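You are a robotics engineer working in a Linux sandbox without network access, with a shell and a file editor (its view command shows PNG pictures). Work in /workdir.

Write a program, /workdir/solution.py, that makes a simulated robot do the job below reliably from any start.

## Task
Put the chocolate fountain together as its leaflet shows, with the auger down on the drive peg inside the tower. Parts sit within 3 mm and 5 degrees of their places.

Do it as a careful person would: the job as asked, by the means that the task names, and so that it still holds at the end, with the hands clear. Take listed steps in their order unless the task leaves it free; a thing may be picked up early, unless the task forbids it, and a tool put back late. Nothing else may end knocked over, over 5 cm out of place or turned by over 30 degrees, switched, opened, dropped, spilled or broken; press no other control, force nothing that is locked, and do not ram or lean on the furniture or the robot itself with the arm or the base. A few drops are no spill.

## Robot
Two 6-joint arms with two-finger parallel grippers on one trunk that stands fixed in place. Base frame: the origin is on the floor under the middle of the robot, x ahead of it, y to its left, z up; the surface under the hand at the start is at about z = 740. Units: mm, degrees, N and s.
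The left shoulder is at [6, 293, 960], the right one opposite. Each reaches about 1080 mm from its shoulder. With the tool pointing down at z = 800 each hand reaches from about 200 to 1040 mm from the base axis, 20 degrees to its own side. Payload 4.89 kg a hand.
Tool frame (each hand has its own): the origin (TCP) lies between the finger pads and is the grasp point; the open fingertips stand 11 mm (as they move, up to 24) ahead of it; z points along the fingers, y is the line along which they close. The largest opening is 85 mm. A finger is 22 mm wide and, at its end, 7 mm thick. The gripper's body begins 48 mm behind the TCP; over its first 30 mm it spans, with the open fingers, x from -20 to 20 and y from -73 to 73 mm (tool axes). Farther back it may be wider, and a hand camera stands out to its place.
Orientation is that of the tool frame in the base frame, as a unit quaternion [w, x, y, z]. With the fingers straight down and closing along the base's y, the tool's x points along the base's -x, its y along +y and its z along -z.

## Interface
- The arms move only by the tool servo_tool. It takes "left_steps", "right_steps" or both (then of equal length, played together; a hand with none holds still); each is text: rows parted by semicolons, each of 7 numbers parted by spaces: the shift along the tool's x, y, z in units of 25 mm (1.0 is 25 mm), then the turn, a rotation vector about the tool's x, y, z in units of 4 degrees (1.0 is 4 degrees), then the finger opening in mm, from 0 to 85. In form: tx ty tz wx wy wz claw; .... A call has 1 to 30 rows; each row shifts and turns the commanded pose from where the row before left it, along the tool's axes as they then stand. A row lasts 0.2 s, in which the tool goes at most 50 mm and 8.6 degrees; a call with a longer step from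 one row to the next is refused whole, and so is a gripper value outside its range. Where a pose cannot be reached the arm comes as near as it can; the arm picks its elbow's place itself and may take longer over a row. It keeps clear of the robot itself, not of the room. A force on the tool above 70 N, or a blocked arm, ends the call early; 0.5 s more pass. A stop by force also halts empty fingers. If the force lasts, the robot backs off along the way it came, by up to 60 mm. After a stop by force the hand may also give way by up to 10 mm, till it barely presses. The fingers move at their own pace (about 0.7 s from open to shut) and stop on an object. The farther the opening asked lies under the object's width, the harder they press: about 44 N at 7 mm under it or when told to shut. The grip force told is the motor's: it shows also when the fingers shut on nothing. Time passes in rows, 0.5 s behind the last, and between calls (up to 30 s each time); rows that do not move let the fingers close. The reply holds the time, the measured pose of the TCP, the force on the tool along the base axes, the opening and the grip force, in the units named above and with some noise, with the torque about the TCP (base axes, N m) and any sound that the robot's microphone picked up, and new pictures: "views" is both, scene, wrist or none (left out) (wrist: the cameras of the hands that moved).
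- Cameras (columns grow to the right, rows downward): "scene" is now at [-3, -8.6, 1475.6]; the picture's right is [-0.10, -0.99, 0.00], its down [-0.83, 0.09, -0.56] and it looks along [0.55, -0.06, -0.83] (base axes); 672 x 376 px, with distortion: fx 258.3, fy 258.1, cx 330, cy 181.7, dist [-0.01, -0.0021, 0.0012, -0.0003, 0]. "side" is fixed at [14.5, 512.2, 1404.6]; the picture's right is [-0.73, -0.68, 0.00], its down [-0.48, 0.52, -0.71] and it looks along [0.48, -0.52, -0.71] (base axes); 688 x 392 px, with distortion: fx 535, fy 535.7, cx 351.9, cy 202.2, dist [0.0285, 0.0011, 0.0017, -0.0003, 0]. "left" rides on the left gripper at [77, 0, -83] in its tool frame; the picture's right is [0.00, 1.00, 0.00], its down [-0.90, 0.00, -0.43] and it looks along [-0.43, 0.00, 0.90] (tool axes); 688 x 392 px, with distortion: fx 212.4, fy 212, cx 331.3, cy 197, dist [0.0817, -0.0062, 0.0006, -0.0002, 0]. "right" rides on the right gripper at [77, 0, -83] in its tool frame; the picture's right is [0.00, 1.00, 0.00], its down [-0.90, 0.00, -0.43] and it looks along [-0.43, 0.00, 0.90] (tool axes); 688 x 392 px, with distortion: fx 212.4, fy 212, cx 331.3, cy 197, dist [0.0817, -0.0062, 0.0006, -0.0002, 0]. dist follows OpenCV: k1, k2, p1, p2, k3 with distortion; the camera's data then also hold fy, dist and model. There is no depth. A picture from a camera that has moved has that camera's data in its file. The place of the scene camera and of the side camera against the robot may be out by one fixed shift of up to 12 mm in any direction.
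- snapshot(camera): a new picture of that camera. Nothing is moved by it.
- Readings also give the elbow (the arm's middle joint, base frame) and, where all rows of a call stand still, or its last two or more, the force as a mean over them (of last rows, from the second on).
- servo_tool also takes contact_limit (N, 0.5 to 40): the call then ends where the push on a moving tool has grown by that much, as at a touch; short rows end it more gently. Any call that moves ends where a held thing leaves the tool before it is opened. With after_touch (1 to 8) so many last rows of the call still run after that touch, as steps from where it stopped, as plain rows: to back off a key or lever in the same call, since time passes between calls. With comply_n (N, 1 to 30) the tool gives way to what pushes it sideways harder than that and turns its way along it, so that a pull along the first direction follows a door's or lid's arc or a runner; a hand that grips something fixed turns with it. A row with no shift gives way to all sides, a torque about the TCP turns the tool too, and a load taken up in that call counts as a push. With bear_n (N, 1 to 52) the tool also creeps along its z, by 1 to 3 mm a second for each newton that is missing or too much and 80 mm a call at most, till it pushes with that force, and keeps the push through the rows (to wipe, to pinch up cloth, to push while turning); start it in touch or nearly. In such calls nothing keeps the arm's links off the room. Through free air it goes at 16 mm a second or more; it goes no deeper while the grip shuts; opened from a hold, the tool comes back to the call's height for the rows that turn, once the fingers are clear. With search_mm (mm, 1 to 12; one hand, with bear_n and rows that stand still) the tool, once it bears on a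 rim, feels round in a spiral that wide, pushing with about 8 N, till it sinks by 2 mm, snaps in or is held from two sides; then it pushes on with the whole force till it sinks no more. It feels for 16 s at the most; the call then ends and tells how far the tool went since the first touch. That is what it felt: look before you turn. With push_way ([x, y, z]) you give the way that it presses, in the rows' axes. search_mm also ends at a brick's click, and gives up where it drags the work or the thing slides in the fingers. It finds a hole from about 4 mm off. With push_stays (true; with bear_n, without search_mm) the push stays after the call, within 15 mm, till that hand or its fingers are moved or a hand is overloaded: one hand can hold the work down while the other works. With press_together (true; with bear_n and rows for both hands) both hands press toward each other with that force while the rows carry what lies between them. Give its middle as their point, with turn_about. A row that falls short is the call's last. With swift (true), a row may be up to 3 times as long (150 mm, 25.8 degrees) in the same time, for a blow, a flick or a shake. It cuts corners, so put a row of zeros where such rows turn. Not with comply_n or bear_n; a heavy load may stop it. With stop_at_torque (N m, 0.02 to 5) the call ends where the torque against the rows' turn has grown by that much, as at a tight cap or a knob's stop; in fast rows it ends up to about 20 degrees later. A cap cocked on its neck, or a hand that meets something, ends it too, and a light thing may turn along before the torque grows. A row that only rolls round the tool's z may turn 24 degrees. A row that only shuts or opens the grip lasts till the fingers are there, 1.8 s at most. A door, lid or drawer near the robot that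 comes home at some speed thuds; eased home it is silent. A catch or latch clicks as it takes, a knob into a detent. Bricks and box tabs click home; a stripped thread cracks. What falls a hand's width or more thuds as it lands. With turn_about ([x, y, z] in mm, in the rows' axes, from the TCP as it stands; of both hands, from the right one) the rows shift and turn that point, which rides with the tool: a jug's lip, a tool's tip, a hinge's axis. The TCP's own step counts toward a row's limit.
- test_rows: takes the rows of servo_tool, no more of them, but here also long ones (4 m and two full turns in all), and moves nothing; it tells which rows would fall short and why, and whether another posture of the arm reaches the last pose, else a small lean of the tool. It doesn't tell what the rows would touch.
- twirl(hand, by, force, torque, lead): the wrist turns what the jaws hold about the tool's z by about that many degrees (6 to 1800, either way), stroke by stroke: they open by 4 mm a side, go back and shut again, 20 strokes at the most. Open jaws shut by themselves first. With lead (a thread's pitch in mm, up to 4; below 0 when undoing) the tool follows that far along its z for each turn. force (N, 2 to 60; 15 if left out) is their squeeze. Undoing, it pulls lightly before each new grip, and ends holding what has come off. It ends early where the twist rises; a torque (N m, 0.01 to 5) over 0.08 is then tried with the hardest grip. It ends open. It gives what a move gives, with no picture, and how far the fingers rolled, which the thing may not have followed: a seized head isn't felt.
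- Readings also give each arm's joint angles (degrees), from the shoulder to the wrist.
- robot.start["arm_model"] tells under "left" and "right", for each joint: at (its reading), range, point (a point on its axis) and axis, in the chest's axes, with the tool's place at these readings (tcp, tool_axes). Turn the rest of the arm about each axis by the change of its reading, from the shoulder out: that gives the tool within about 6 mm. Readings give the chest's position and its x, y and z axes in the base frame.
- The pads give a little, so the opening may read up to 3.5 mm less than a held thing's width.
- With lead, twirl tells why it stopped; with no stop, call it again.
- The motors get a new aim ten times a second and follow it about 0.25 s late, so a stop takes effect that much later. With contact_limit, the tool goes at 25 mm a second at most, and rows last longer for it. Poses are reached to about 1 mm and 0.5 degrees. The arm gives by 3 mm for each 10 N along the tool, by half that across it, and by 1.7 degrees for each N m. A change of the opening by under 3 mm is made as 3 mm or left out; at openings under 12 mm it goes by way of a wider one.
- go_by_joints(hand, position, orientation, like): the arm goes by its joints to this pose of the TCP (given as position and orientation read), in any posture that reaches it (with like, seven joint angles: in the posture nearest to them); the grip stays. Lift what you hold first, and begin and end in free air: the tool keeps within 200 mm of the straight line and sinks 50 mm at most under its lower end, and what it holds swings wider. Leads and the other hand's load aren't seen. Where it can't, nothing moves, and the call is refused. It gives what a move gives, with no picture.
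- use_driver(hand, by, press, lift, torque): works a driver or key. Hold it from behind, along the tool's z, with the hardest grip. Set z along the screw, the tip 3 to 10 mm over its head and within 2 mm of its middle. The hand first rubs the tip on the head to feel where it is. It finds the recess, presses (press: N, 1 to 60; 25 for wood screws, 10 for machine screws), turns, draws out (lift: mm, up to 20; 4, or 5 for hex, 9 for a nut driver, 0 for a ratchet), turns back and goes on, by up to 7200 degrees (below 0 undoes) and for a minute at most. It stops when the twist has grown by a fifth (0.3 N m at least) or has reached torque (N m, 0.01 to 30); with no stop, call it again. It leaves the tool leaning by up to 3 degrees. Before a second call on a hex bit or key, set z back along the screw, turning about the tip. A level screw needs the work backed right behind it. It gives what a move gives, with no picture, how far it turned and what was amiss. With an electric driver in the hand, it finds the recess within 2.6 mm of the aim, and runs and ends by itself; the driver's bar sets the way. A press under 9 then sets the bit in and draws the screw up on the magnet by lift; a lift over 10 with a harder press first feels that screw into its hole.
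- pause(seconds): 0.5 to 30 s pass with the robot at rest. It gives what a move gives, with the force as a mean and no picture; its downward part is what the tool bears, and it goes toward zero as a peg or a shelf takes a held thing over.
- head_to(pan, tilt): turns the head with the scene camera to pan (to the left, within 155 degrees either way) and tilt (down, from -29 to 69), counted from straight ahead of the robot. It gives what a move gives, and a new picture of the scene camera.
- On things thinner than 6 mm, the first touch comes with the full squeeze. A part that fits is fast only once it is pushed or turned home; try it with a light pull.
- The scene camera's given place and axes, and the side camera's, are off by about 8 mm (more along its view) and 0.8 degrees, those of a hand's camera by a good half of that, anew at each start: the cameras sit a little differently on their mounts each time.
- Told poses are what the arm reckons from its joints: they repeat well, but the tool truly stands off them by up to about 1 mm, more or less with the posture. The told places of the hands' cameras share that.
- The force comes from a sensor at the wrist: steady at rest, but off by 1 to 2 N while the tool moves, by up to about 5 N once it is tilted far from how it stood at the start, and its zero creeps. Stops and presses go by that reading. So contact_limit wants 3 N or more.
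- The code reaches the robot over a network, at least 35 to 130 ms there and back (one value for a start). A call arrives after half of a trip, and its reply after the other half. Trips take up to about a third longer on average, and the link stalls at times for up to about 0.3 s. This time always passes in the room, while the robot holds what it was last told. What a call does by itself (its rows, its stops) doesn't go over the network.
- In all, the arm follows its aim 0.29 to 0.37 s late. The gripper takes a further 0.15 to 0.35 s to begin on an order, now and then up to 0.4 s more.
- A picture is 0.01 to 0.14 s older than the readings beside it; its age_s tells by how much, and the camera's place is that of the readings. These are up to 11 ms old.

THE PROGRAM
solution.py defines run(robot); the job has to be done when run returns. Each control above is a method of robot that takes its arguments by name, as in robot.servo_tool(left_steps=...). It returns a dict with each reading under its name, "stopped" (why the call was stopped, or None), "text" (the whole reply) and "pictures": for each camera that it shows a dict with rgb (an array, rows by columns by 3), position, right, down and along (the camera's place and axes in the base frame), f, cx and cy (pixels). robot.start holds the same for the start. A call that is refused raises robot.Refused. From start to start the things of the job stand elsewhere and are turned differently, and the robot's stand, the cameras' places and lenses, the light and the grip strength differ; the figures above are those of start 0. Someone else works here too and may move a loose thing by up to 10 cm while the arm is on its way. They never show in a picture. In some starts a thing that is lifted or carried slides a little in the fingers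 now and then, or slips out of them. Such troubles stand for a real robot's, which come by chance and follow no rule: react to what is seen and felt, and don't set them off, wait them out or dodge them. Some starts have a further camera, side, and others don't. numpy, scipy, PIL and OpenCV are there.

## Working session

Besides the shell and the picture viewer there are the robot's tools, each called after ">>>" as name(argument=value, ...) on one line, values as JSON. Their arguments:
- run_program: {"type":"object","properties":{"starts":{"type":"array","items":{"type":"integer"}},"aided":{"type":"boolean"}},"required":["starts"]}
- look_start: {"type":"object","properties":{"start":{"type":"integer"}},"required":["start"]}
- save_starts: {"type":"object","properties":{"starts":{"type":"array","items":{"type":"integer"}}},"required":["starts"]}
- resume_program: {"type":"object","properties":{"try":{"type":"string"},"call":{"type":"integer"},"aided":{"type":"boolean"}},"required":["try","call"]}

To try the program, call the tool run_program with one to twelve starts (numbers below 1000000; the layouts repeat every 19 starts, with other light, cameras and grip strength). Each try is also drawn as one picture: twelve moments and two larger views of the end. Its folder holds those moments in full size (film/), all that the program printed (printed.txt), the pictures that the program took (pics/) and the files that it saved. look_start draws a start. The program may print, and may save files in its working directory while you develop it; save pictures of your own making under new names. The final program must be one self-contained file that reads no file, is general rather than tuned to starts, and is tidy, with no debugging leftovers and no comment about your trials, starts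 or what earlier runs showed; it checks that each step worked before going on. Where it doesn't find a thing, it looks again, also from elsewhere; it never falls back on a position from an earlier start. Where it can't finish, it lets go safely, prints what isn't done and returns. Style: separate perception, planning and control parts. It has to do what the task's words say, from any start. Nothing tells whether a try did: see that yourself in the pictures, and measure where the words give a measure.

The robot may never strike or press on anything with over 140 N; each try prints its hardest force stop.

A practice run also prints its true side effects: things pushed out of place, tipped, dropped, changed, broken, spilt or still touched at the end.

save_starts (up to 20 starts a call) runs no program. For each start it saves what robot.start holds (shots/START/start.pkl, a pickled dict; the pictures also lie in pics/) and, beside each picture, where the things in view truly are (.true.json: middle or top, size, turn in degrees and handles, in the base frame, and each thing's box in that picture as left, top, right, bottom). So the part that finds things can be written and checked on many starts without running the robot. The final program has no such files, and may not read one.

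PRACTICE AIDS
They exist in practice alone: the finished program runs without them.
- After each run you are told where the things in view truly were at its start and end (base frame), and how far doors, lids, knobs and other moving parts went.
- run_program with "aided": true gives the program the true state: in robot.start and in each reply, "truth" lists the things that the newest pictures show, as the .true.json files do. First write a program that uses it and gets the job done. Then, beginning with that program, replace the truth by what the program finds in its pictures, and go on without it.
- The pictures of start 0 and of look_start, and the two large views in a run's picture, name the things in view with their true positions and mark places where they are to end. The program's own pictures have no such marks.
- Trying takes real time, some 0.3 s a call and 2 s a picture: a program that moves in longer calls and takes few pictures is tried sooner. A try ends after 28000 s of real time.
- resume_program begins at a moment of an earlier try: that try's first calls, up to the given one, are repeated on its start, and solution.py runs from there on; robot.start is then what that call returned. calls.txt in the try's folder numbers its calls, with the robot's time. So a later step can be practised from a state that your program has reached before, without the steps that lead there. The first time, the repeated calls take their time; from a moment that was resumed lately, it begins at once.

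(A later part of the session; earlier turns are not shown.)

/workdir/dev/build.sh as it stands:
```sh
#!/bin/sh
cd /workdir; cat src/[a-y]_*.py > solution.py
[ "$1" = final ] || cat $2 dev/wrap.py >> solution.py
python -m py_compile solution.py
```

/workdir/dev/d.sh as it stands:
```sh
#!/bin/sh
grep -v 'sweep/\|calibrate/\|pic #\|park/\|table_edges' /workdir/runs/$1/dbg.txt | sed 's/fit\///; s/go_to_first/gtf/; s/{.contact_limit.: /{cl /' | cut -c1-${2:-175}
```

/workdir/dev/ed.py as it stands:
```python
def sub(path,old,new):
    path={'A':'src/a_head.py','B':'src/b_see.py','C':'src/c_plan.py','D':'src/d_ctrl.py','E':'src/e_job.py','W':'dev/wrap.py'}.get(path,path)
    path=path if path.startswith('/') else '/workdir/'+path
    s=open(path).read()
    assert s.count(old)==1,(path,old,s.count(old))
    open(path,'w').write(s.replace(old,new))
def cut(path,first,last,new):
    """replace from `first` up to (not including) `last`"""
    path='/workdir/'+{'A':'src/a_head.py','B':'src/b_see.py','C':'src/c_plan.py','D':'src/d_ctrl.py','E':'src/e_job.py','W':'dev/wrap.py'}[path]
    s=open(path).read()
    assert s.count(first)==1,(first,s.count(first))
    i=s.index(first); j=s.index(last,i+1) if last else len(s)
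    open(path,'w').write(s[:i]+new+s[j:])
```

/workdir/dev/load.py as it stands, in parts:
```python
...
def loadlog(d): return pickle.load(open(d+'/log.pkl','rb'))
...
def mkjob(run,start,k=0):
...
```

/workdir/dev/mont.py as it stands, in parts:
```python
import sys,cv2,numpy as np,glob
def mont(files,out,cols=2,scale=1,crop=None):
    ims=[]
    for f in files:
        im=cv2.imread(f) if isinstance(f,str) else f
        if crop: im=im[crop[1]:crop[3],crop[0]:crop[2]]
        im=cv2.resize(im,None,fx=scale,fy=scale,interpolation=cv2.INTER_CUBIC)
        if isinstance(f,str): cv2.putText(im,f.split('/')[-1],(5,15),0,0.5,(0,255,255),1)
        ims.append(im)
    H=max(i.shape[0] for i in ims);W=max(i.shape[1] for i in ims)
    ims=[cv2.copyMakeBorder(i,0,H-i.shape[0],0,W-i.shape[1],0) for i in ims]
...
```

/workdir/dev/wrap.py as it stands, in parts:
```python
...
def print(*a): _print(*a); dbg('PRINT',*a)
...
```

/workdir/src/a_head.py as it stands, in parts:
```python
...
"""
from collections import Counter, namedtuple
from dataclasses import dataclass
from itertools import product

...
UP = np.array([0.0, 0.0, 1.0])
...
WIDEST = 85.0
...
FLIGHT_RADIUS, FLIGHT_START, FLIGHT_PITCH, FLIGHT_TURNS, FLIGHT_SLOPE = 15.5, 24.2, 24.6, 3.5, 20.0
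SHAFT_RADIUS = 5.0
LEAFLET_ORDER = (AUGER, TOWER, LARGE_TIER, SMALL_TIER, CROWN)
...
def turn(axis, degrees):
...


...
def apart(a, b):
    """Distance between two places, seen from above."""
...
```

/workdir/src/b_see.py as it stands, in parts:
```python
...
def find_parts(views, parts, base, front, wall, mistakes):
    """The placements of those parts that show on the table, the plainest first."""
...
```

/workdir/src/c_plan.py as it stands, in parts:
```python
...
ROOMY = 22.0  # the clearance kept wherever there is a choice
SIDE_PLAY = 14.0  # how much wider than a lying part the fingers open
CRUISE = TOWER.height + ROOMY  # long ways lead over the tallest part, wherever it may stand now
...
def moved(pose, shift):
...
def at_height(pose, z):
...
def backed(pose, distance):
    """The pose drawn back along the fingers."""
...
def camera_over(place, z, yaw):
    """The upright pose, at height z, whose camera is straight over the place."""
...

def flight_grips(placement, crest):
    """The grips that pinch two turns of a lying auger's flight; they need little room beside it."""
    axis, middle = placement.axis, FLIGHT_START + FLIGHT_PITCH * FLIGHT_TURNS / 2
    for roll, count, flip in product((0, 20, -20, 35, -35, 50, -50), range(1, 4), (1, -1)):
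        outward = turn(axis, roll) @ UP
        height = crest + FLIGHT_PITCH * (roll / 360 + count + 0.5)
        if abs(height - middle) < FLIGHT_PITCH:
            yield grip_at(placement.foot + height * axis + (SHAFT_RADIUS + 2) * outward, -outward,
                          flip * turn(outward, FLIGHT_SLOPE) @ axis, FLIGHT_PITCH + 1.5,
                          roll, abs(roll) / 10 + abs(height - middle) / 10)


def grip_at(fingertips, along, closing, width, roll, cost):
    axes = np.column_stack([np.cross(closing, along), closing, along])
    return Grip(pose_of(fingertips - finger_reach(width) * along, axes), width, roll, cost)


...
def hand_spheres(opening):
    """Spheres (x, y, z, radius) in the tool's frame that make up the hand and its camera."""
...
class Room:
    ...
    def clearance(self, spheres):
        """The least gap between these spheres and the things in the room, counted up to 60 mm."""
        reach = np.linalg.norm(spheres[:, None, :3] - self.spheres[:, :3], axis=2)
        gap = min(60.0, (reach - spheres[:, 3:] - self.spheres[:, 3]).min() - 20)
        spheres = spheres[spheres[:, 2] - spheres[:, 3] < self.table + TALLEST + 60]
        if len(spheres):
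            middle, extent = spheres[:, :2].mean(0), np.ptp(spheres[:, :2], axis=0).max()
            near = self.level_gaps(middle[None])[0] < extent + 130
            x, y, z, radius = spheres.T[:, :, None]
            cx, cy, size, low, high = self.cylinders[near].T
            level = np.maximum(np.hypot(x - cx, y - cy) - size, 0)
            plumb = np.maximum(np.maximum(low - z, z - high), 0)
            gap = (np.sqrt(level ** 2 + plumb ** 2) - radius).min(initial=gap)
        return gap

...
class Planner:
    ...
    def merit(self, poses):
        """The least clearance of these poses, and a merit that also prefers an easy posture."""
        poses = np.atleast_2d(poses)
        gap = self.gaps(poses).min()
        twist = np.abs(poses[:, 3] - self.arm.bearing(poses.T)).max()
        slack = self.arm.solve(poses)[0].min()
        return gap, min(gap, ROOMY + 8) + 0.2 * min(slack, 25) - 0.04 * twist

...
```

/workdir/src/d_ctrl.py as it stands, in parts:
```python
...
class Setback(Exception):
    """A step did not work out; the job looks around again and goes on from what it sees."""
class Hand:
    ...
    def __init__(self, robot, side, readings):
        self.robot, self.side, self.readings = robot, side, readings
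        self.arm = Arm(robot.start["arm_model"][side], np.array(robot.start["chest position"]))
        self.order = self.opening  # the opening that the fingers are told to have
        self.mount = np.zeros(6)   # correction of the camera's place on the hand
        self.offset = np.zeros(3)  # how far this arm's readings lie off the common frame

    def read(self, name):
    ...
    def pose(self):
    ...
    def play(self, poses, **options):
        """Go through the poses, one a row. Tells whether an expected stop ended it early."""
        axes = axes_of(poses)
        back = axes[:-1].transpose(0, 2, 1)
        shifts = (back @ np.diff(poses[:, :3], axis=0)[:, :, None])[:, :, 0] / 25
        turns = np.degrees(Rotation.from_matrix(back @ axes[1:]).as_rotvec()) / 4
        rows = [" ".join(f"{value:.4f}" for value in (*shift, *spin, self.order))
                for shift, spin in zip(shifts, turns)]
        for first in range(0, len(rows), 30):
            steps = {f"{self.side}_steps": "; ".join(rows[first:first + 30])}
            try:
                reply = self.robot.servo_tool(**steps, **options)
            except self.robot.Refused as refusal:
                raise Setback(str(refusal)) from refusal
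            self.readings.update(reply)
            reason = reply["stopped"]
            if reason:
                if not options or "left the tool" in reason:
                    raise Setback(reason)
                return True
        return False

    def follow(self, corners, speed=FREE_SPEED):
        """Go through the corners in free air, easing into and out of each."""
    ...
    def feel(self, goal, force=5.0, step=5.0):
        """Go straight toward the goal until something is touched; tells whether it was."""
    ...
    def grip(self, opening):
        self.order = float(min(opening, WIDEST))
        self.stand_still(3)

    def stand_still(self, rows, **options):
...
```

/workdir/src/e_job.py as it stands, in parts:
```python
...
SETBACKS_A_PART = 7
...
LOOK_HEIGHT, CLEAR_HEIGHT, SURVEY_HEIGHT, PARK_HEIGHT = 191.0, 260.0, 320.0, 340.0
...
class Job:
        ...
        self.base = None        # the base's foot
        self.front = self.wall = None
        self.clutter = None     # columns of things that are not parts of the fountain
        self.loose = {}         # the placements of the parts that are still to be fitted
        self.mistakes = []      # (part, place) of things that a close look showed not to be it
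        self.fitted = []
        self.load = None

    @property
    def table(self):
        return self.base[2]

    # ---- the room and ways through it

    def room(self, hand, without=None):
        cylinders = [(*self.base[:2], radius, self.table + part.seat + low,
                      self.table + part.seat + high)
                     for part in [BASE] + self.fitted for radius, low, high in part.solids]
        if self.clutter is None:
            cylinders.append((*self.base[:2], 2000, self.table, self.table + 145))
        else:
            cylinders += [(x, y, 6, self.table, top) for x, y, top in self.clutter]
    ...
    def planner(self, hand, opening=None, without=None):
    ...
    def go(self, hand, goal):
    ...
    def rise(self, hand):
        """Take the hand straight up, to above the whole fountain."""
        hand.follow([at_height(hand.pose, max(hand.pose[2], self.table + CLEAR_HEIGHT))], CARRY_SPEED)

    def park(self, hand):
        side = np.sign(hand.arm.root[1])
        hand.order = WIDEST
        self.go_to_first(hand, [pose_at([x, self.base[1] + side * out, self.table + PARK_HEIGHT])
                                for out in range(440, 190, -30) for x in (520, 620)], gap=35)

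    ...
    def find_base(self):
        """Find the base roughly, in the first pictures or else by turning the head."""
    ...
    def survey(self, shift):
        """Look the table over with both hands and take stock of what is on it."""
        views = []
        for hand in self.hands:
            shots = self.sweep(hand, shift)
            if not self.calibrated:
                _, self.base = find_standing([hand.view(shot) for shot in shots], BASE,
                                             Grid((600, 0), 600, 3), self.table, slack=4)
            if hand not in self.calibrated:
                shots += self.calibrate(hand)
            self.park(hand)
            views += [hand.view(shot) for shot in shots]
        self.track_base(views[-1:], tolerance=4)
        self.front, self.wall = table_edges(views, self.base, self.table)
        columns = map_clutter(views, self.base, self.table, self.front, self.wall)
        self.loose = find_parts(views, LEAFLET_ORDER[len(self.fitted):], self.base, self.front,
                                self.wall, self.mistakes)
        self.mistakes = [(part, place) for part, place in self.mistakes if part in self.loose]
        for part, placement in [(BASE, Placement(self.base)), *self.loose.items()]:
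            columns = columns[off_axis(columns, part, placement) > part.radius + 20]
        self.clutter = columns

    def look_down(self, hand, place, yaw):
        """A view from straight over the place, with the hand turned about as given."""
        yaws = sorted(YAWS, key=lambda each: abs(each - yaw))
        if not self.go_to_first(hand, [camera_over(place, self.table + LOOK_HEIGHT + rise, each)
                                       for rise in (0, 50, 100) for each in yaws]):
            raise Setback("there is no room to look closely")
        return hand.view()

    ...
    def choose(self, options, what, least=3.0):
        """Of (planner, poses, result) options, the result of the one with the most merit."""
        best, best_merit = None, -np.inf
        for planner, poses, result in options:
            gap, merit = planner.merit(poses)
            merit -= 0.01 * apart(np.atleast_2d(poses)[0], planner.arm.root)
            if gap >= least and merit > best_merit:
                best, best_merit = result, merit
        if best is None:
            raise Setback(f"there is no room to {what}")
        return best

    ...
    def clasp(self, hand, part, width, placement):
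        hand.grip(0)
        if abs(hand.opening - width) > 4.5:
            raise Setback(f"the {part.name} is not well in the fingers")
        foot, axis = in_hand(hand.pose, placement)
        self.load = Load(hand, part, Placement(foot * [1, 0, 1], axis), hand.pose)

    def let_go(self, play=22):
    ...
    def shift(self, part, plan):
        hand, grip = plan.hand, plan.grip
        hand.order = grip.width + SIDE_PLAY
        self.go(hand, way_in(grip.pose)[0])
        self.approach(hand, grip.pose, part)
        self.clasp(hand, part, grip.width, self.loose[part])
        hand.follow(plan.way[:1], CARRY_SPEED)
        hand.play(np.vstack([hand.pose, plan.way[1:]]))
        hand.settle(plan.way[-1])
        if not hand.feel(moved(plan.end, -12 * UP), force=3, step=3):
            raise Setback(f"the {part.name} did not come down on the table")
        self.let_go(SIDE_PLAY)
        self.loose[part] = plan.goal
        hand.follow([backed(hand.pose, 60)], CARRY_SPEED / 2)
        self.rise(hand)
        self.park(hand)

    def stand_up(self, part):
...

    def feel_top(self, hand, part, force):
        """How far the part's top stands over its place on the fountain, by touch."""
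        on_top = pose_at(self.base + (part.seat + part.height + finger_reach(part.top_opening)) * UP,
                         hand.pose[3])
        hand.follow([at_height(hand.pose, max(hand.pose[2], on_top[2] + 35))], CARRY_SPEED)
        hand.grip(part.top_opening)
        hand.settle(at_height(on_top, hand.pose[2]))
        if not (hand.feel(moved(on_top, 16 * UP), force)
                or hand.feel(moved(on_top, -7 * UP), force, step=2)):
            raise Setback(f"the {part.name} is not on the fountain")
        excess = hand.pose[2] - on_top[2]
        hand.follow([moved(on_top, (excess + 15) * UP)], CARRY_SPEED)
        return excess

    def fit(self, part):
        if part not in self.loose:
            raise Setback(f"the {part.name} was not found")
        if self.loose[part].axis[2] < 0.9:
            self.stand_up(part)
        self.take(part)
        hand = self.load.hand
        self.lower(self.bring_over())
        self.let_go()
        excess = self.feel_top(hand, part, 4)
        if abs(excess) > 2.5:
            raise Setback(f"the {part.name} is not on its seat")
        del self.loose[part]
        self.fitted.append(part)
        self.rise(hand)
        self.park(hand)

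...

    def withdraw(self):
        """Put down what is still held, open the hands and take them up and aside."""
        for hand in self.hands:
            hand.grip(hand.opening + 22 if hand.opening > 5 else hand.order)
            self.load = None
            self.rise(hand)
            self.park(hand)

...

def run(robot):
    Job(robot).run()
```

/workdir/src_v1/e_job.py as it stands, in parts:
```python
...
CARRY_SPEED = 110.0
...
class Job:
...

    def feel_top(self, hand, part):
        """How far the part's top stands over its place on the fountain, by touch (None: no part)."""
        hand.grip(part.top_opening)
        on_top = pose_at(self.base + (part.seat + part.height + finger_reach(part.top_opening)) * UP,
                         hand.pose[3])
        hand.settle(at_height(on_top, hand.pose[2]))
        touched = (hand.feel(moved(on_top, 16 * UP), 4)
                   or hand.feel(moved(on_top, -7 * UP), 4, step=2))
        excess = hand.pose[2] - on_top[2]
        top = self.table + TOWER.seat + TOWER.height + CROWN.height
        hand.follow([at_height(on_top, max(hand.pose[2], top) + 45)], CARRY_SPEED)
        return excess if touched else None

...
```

View /workdir/runs/012_start15/film.png

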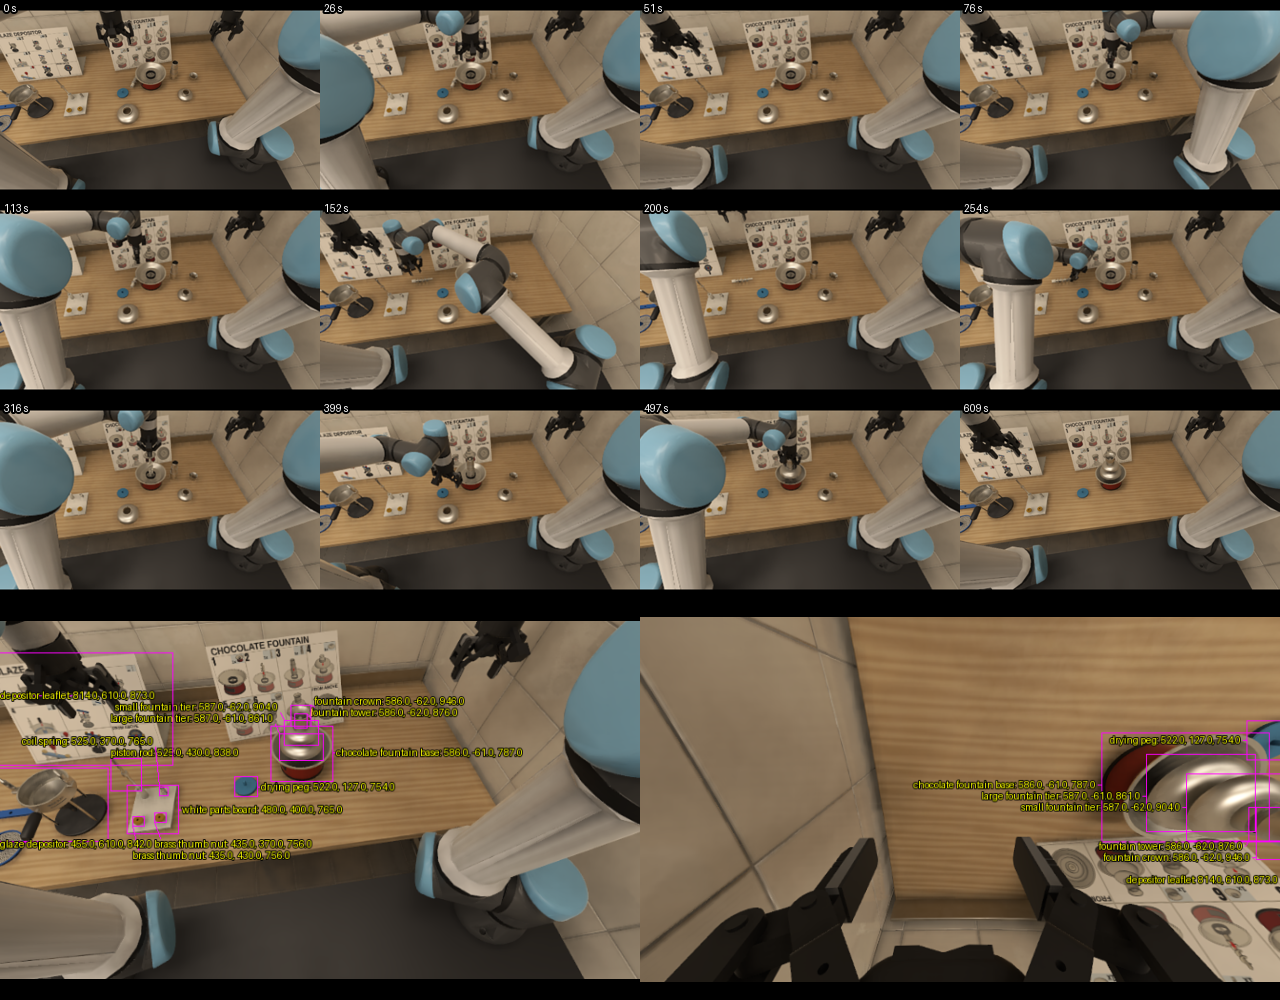

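```bash
cd /workdir; ls runs/012_start15 | head -20; sed -n '84,92p' runs/012_start15/calls.txt | cut -c1-400; dev/d.sh 012_start5 170 | grep -v 'measure_st\|find_st' | head -50
```

```text
calls.txt
dbg.txt
film
film.png
log.pkl
pics
printed.txt
solution.py
state26.pkl
state37.pkl
state56.pkl
84 149.3 s servo_tool
85 151.8 s servo_tool
86 153.7 s servo_tool
87 155.1 s servo_tool
88 156.5 s servo_tool
89 158.5 s servo_tool
90 159.7 s servo_tool
91 161.1 s servo_tool
92 162.5 s servo_tool
    calibrate_mount ([582. -31. 740.]) -> ([581.86 -29.58 739.54],0.98,[ 2.11  0.79 -1.93 -0.15  0.43  0.32])
    calibrate_mount ([577.86 -37.58 739.54]) -> ([582.29 -31.83 738.83],0.98,[ 4.96  1.3  10.84  0.21  0.71  0.4 ])
    find_lying (auger,arr) -> ((0.77,([723.02 165.63 754.04],[-0.79  0.61  0.  ])),(0.50,([511.86 457.42 754.04],[-0. -1.  0.])),(0.48,([759.12 260.84 754.04],[ 0.13 -0.9
STATE [581.86 -29.58 739.54] 391.86224365234375 -624.5833740234375 {'large tier': (array([549.86, 248.42, 739.54]), array([0., 0., 1.])), 'small tier': (array([ 511.86, -
71 t 109.7 look_at_lying/look_down/gtf/follow l  [689.9, 280.1, 930.8] w 85.2 F [-0.5, -0.3, 1.1]    
    find_lying (auger,arr) -> ((0.90,([722.93 164.25 754.04],[-0.78  0.63  0.  ])),(-0.00,([603.38  45.47 754.04],[-0.65  0.76  0.  ])),(-0.00,([663.38  45.47 754.04],[-0
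RESULT plan_shift (auger,.) None
RESULT plan_shift (auger,(([615.06 251.6  766.84 141.   -28.32 -34.97],14,0,0),([615.06 251.6  766.84 -39.   -28.32 -34.97],14,0,0),([617.37 249.73 768.07 141.   -22.03 -
75 t 125.9 stand_up/shift/go/follow r  [656.0, 177.3, 840.5] w 40.4 F [-0.3, -0.4, 0.3]    
76 t 129.2 stand_up/shift/approach/feel r {cl 5.0} [670.1, 190.3, 781.7] w 40.4 F [0.1, -0.4, 0.5] [0.03, 0.02, 0.06]   
77 t 130.5 stand_up/shift/approach/settle r  [670.1, 191.3, 781.9] w 40.4 F [0.5, -0.7, 0.1]    
78 t 132.4 shift/clasp/grip r  [670.7, 191.5, 781.9] w 26.8 F [0.7, -0.6, 0.7]    
79 t 134.1 stand_up/shift/follow r  [656.7, 174.8, 839.1] w 26.8 F [0.0, -0.5, -0.3]    
80 t 137.1 stand_up/shift r  [497.5, 119.6, 842.0] w 26.8 F [0.5, 0.1, -0.8]    
81 t 141.9 stand_up/shift/feel r {cl 3} [497.4, 119.7, 786.1] w 26.8 F [0.5, 0.1, -0.1] [-0.01, 0.06, 0.0]  stopped in row 21 (right hand): the force on the tool change 
82 t 143.6 shift/let_go/grip r  [497.4, 119.7, 786.4] w 40.8 F [0.6, 0.0, 0.0]    
83 t 145.9 stand_up/shift/follow r  [497.1, 119.8, 846.4] w 40.8 F [0.0, 0.1, -1.1]    
84 t 148.4 stand_up/shift/rise/follow r  [497.5, 119.4, 998.9] w 40.8 F [-0.1, 0.2, -0.8]    
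86 t 155.5 look_at_lying/look_down/gtf/follow l  [564.7, 106.1, 931.4] w 85.2 F [-1.0, 0.0, -0.4]    
    find_lying (auger,arr) -> ((0.92,([538.65  77.58 754.04],[-0.74  0.67  0.  ])),(0.00,([440.56 -14.   754.04],[-0.89  0.45  0.  ])),(-0.00,([483.03 -35.65 754.04],[-0.
RESULT plan_shift (auger,.) (.,([437.71 168.47 768.07 -42.   -23.42 -26.01],14,0,1),arr,[499.29 113.03 875.36 -42.    36.8   40.87],([488.86 122.42 739.54],[0. 0. 1.]))
90 t 166.9 stand_up/shift/go/follow r  [410.9, 188.8, 817.6] w 27.6 F [1.2, -1.9, -1.7]    
91 t 170.2 stand_up/shift/approach/feel r {cl 5.0} [437.7, 166.5, 767.5] w 27.6 F [0.5, -2.4, -1.5] [0.23, -0.02, 0.16]   
92 t 171.9 shift/clasp/grip r  [437.7, 166.5, 767.5] w 13.9 F [0.4, -2.2, -1.3]    
93 t 173.2 stand_up/shift/follow r  [437.7, 166.4, 779.6] w 13.9 F [0.7, -2.2, -2.4]    
94 t 178.5 stand_up/shift r  [500.5, 110.3, 887.7] w 13.9 F [-1.5, 4.2, 2.5]    
95 t 180.7 stand_up/shift/feel r {cl 3} [499.7, 110.5, 871.4] w 13.9 F [-1.0, 3.8, 4.0] [-0.55, -0.43, 0.18]  stopped in row 8 (right hand): the force on the tool changed
96 t 182.6 shift/let_go/grip r  [499.7, 110.4, 871.4] w 28.3 F [-1.1, 3.7, 3.5]    
97 t 184.9 stand_up/shift/follow r  [536.2, 77.3, 905.7] w 28.3 F [-1.3, 3.8, 2.7]    
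98 t 187.0 stand_up/shift/rise/follow r  [536.6, 77.3, 999.2] w 28.3 F [-1.1, 3.9, 2.9]    
100 t 193.9 take/look_down/gtf/follow l  [563.5, 102.7, 930.9] w 44.4 F [-0.2, -0.6, -0.3]    
103 t 196.8 take/go/follow l  [488.7, 120.2, 929.9] w 44.4 F [-0.4, -0.4, 0.2]    
104 t 197.6 take/approach/feel l {cl 5.0} [488.8, 121.5, 928.9] w 44.4 F [-0.1, 0.0, 0.2] [-0.02, -0.02, -0.02]   
105 t 198.9 take/approach/settle l  [489.3, 119.4, 928.0] w 44.4 F [-0.6, 0.0, 0.0]    
106 t 200.2 take/approach/settle l  [489.3, 121.2, 928.8] w 44.4 F [0.3, -0.3, -0.4]    
109 t 204.7 take/approach/feel l {cl 5.0} [488.4, 120.1, 870.0] w 44.4 F [-0.5, -0.3, -0.3] [0.03, -0.09, 0.0]   
110 t 206.8 take/clasp/grip l  [488.4, 120.1, 870.1] w 13.7 F [-0.8, -0.4, 0.0]    
111 t 212.6 bring_over/go/follow l  [580.7, -29.6, 1001.3] w 13.7 F [0.0, -0.1, 0.0]    
114 t 215.1 bring_over/settle l  [581.5, -28.2, 1002.5] w 13.7 F [-0.6, -0.5, -0.6]    
115 t 218.4 lower/feel l {cl 5.0} [582.1, -29.2, 942.1] w 13.7 F [-0.4, -3.6, 0.6] [-0.19, -0.22, 0.01]   
116 t 220.3 let_go/grip l  [581.8, -28.2, 941.3] w 36.0 F [-0.9, -0.6, 0.5]    
117 t 222.0 w/feel_top/follow l  [582.3, -28.5, 1001.3] w 36.0 F [-0.1, -0.6, -0.3]    
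118 t 223.7 w/feel_top/grip l  [582.1, -28.5, 1000.9] w 0.0 F [-0.7, -0.4, -0.6]    
119 t 224.9 w/feel_top/settle l  [582.1, -29.3, 1000.8] w 0.0 F [-1.2, -0.2, -0.1]    
120 t 226.5 w/feel_top/feel l {cl 4} [581.1, -30.1, 981.5] w 0.0 F [-0.3, 0.3, -0.2] [-0.04, -0.05, 0.01]   
121 t 229.3 w/feel_top/feel l {cl 4} [582.2, -29.7, 965.2] w 0.0 F [0.2, -0.4, 0.8] [0.04, 0.03, 0.01]  stopped in row 11 (left hand): the force on the tool changed 
122 t 230.6 w/feel_top/follow l  [582.0, -29.3, 980.1] w 0.0 F [-0.4, -0.5, -0.9]    
RESULT feel_top (.,auger,4) -0.25
123 t 231.9 rise/follow l  [581.9, -29.2, 999.8] w 0.0 F [-0.8, -0.4, -0.6]    
125 t 238.9 take/look_down/gtf/follow r  [766.3, -175.5, 930.0] w 68.0 F [-0.2, 0.1, -0.2]    
```

View /workdir/runs/012_start5/film.png

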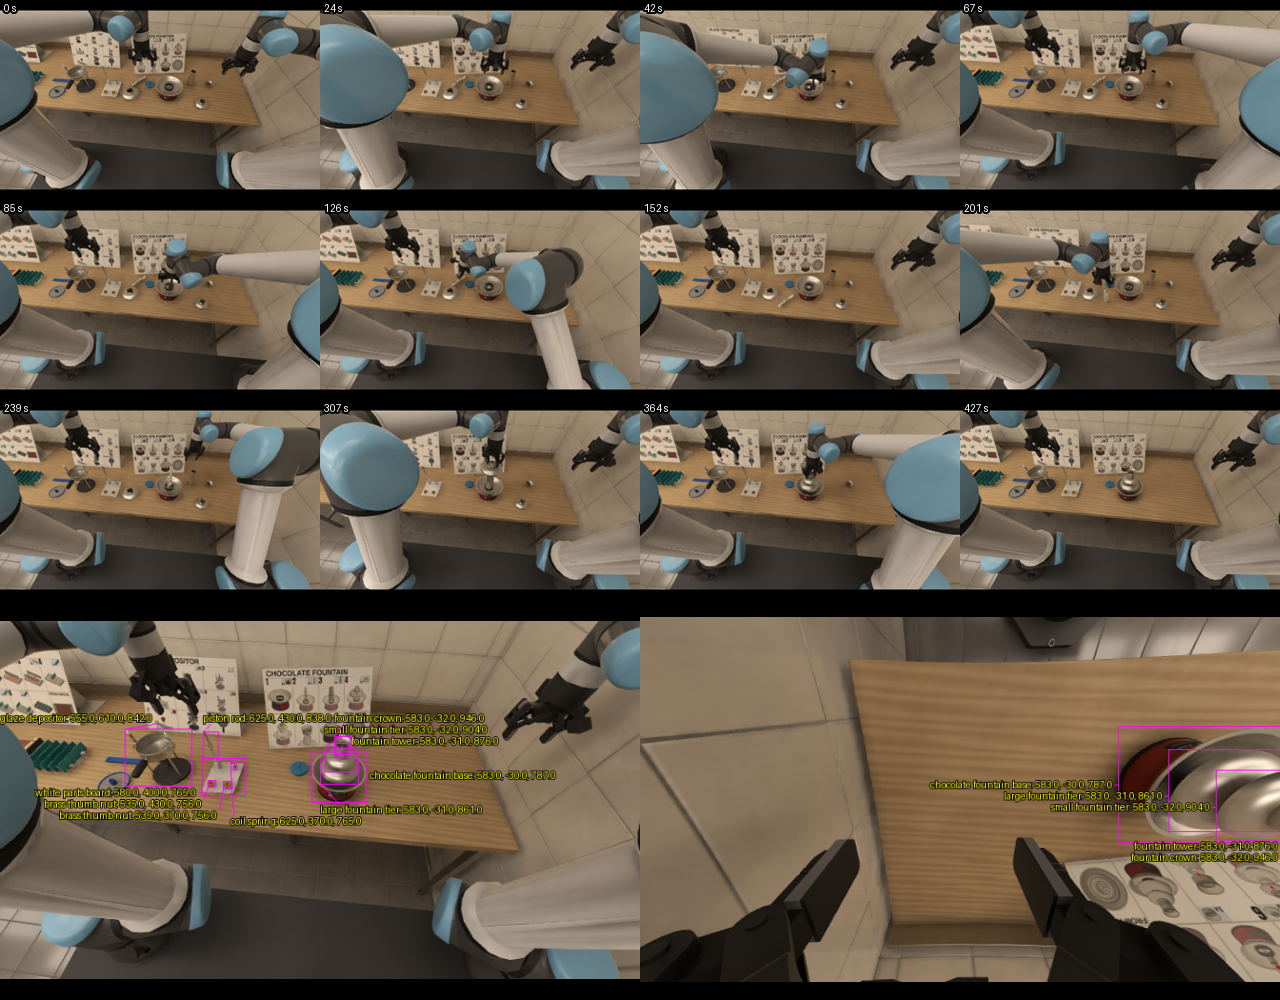

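```bash
cd /workdir; cat > /tmp/a1.py <<'E'
exec(open('dev/load.py').read())
j=mkjob('012_start15',15,0)
L,R=j.hands
def body(h,p,o): return h.arm.body(np.array([p],float),hand_spheres(o))[1][0]
import re
log=loadlog('runs/012_start15')
lb=body(L,[520.4,378.2,1080.2,0,0,0],85)
for yaw in (-120,-90,-60,0,60,90,120):
  out=[]
  for p in ([634.2,272.6,848.4],[633.2,270.8,944.6],[627.3,263.5,995.8]):
    rb=body(R,[*p,yaw,0,0],42)
    d=np.linalg.norm(lb[:,None,:3]-rb[:,:3],axis=2)-lb[:,None,3]-rb[:,3]
    out.append(round(d.min()))
  print(yaw,out)
E
python /tmp/a1.py; grep -n "RESULT plan_shift" runs/012_start15/dbg.txt | sed -n 2p | rev | cut -c1-260 | rev
```

```text
-120 [60, 57, 44]
-90 [60, 57, 52]
-60 [60, 47, 33]
0 [60, 48, 30]
60 [60, 57, 44]
90 [60, 57, 52]
120 [60, 57, 48]bash: rev: command not found
bash: rev: command not found
```

```bash
cd /workdir; cat > /tmp/e1.py <<'E'
exec(open('/workdir/dev/ed.py').read())
sub('A','from collections import Counter, namedtuple\n','from collections import Counter, namedtuple\nfrom contextlib import suppress\n')
# grips on the flight: only the pair of turns nearest its middle
cut('C','def flight_grips','def grip_at','''def flight_grips(placement, crest):
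    """The grips that pinch two turns of a lying auger's flight; they need little room beside it."""
    axis, middle = placement.axis, FLIGHT_START + 2 * FLIGHT_PITCH
    for roll, flip in product((0, 20, -20, 35, -35, 50, -50), (1, -1)):
        outward = turn(axis, roll) @ UP
        groove = crest + FLIGHT_PITCH * (roll / 360 + 0.5)
        height = groove + FLIGHT_PITCH * np.round((middle - groove) / FLIGHT_PITCH)
        yield grip_at(placement.foot + height * axis + (SHAFT_RADIUS + 2.5) * outward, -outward,
                      flip * turn(outward, FLIGHT_SLOPE) @ axis, FLIGHT_PITCH + 1.5,
                      roll, abs(roll) / 10)


''')
sub('C','self.spheres[:, 3]).min() - 20)','self.spheres[:, 3]).min() - ARM_MARGIN)')
sub('C','SIDE_PLAY = 14.0 ','ARM_MARGIN = 60.0  # kept between the two arms, over and above that\nSIDE_PLAY = 14.0 ')
sub('C','''        return gap, min(gap, ROOMY + 8) + 0.2 * min(slack, 25) - 0.04 * twist''',
'''        across = max(-poses[0, 1] * np.sign(self.arm.root[1]), 0)
        return gap, min(gap, ROOMY + 8) + 0.2 * min(slack, 25) - 0.04 * twist - 0.03 * across''')
sub('E','''            merit -= 0.01 * apart(np.atleast_2d(poses)[0], planner.arm.root)
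''','')
sub('E','for out in range(440, 190, -30)','for out in range(530, 190, -30)')
# the hand knows whether it holds something
sub('D','''        self.mount = np.zeros(6) ''','''        self.holding = False
        self.mount = np.zeros(6) ''')
sub('D','''            reason = reply["stopped"]
            if reason:
                if not options or "left the tool" in reason:
                    raise Setback(reason)
                return True
''','''            reason = reply["stopped"] or ""
            if self.holding and (self.opening < 6 or "left the tool" in reason):
                self.holding = False
                raise Setback("the part slipped out of the fingers")
            if reason and not options:
                raise Setback(reason)
            if reason:
                return True
''')
sub('D','''        self.order = float(min(opening, WIDEST))
        self.stand_still(3)
''','''        self.order, self.holding = float(min(opening, WIDEST)), False
        self.stand_still(3)

    def clasp(self, width):
        """Shut the fingers; tells whether they hold something of this width, else opens them."""
        before = self.order
        self.grip(0)
        self.holding = abs(self.opening - width) < 4.5
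        if not self.holding:
            self.grip(before)
        return self.holding
''')
sub('E','''        hand.grip(0)
        if abs(hand.opening - width) > 4.5:
''','''        if not hand.clasp(width):
''')
sub('E','''        """Take the hand straight up, to above the whole fountain."""
        hand.follow([at_height(hand.pose, max(hand.pose[2], self.table + CLEAR_HEIGHT))], CARRY_SPEED)
''','''        """Draw the hand back along its fingers, then take it up to above the whole fountain."""
        if hand.pose[2] < self.table + CLEAR_HEIGHT - 10:
            if np.linalg.norm(hand.pose[4:]) > 5:
                hand.follow([backed(hand.pose, 60)], CARRY_SPEED / 2)
            hand.follow([at_height(hand.pose, self.table + CLEAR_HEIGHT)], CARRY_SPEED)
''')
sub('E','''        side = np.sign(hand.arm.root[1])
        hand.order = WIDEST
''','''        """Take the empty hand up and aside, out of the other's way."""
        self.rise(hand)
        side = np.sign(hand.arm.root[1])
        hand.order = WIDEST
''')
sub('E','''        hand.follow([backed(hand.pose, 60)], CARRY_SPEED / 2)
        self.rise(hand)
        self.park(hand)
''','''        self.park(hand)
''')
sub('E','''        self.fitted.append(part)
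        self.rise(hand)
''','''        self.fitted.append(part)
''')
sub('E','def feel_top(self, hand, part, force):','def feel_top(self, hand, part):')
sub('E','''        if not (hand.feel(moved(on_top, 16 * UP), force)
                or hand.feel(moved(on_top, -7 * UP), force, step=2)):''','''        if not (hand.feel(moved(on_top, 16 * UP), force=4)
                or hand.feel(moved(on_top, -7 * UP), force=4, step=2)):''')
sub('E','excess = self.feel_top(hand, part, 4)\n        if abs(excess) > 2.5:','if abs(self.feel_top(hand, part)) > 2.5:')
sub('E','find_parts(views, LEAFLET_ORDER[len(self.fitted):], self.base, self.front,\n                                self.wall, self.mistakes)','find_parts(views, self.to_do, self.base, self.front, self.wall, self.mistakes)')
sub('E','''    # ---- the room and ways through it
''','''    @property
    def to_do(self):
        return LEAFLET_ORDER[len(self.fitted):]

    # ---- the room and ways through it
''')
cut('E','    def withdraw(self):','def run(robot):','''    def put_down(self):
        """Put the held part back where it was taken, or failing that down where it is."""
        hand = self.load.hand
        with suppress(Setback):
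            self.go(hand, moved(self.load.taken, 30 * UP))
        if hand.holding:
            hand.feel(at_height(hand.pose, self.table + 20), force=4)
            self.let_go(SIDE_PLAY)

    def withdraw(self):
        """Put down what is still held, and take both hands up and aside."""
        if self.load and self.load.hand.holding:
            with suppress(Setback):
                self.put_down()
        self.load = None
        for hand in sorted(self.hands, key=lambda hand: hand.pose[2]):
            with suppress(Setback):
                self.park(hand)

    def run(self):
        self.find_base()
        setbacks = Counter()
        while self.to_do and setbacks[self.to_do[0]] < SETBACKS_A_PART:
            self.withdraw()
            try:
                self.survey(shift=(0, -40, 40)[setbacks[self.to_do[0]] % 3])
                for part in self.to_do:
                    self.fit(part)
            except Setback as setback:
                print(f"Setback: {setback}.")
                setbacks.update(self.to_do[:1])
        self.withdraw()
        if self.to_do:
            print("Not done, still to be fitted:", ", ".join(part.name for part in self.to_do))
        else:
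            print("The fountain is put together.")


''')
# a part that has come to stand on the fountain
sub('E','''camera_over(place, self.table + LOOK_HEIGHT + rise, each)''','''camera_over(place, place[2] + LOOK_HEIGHT + rise, each)''')
E
python /tmp/e1.py && dev/build.sh; grep -n "look_down" src/e_job.py
```

```text
192:    def look_down(self, hand, place, yaw):
227:        view = self.look_down(hand, foot, yaw)
273:        view = self.look_down(hand, self.base + max(apart(middle, self.base), 150) * outward,
```

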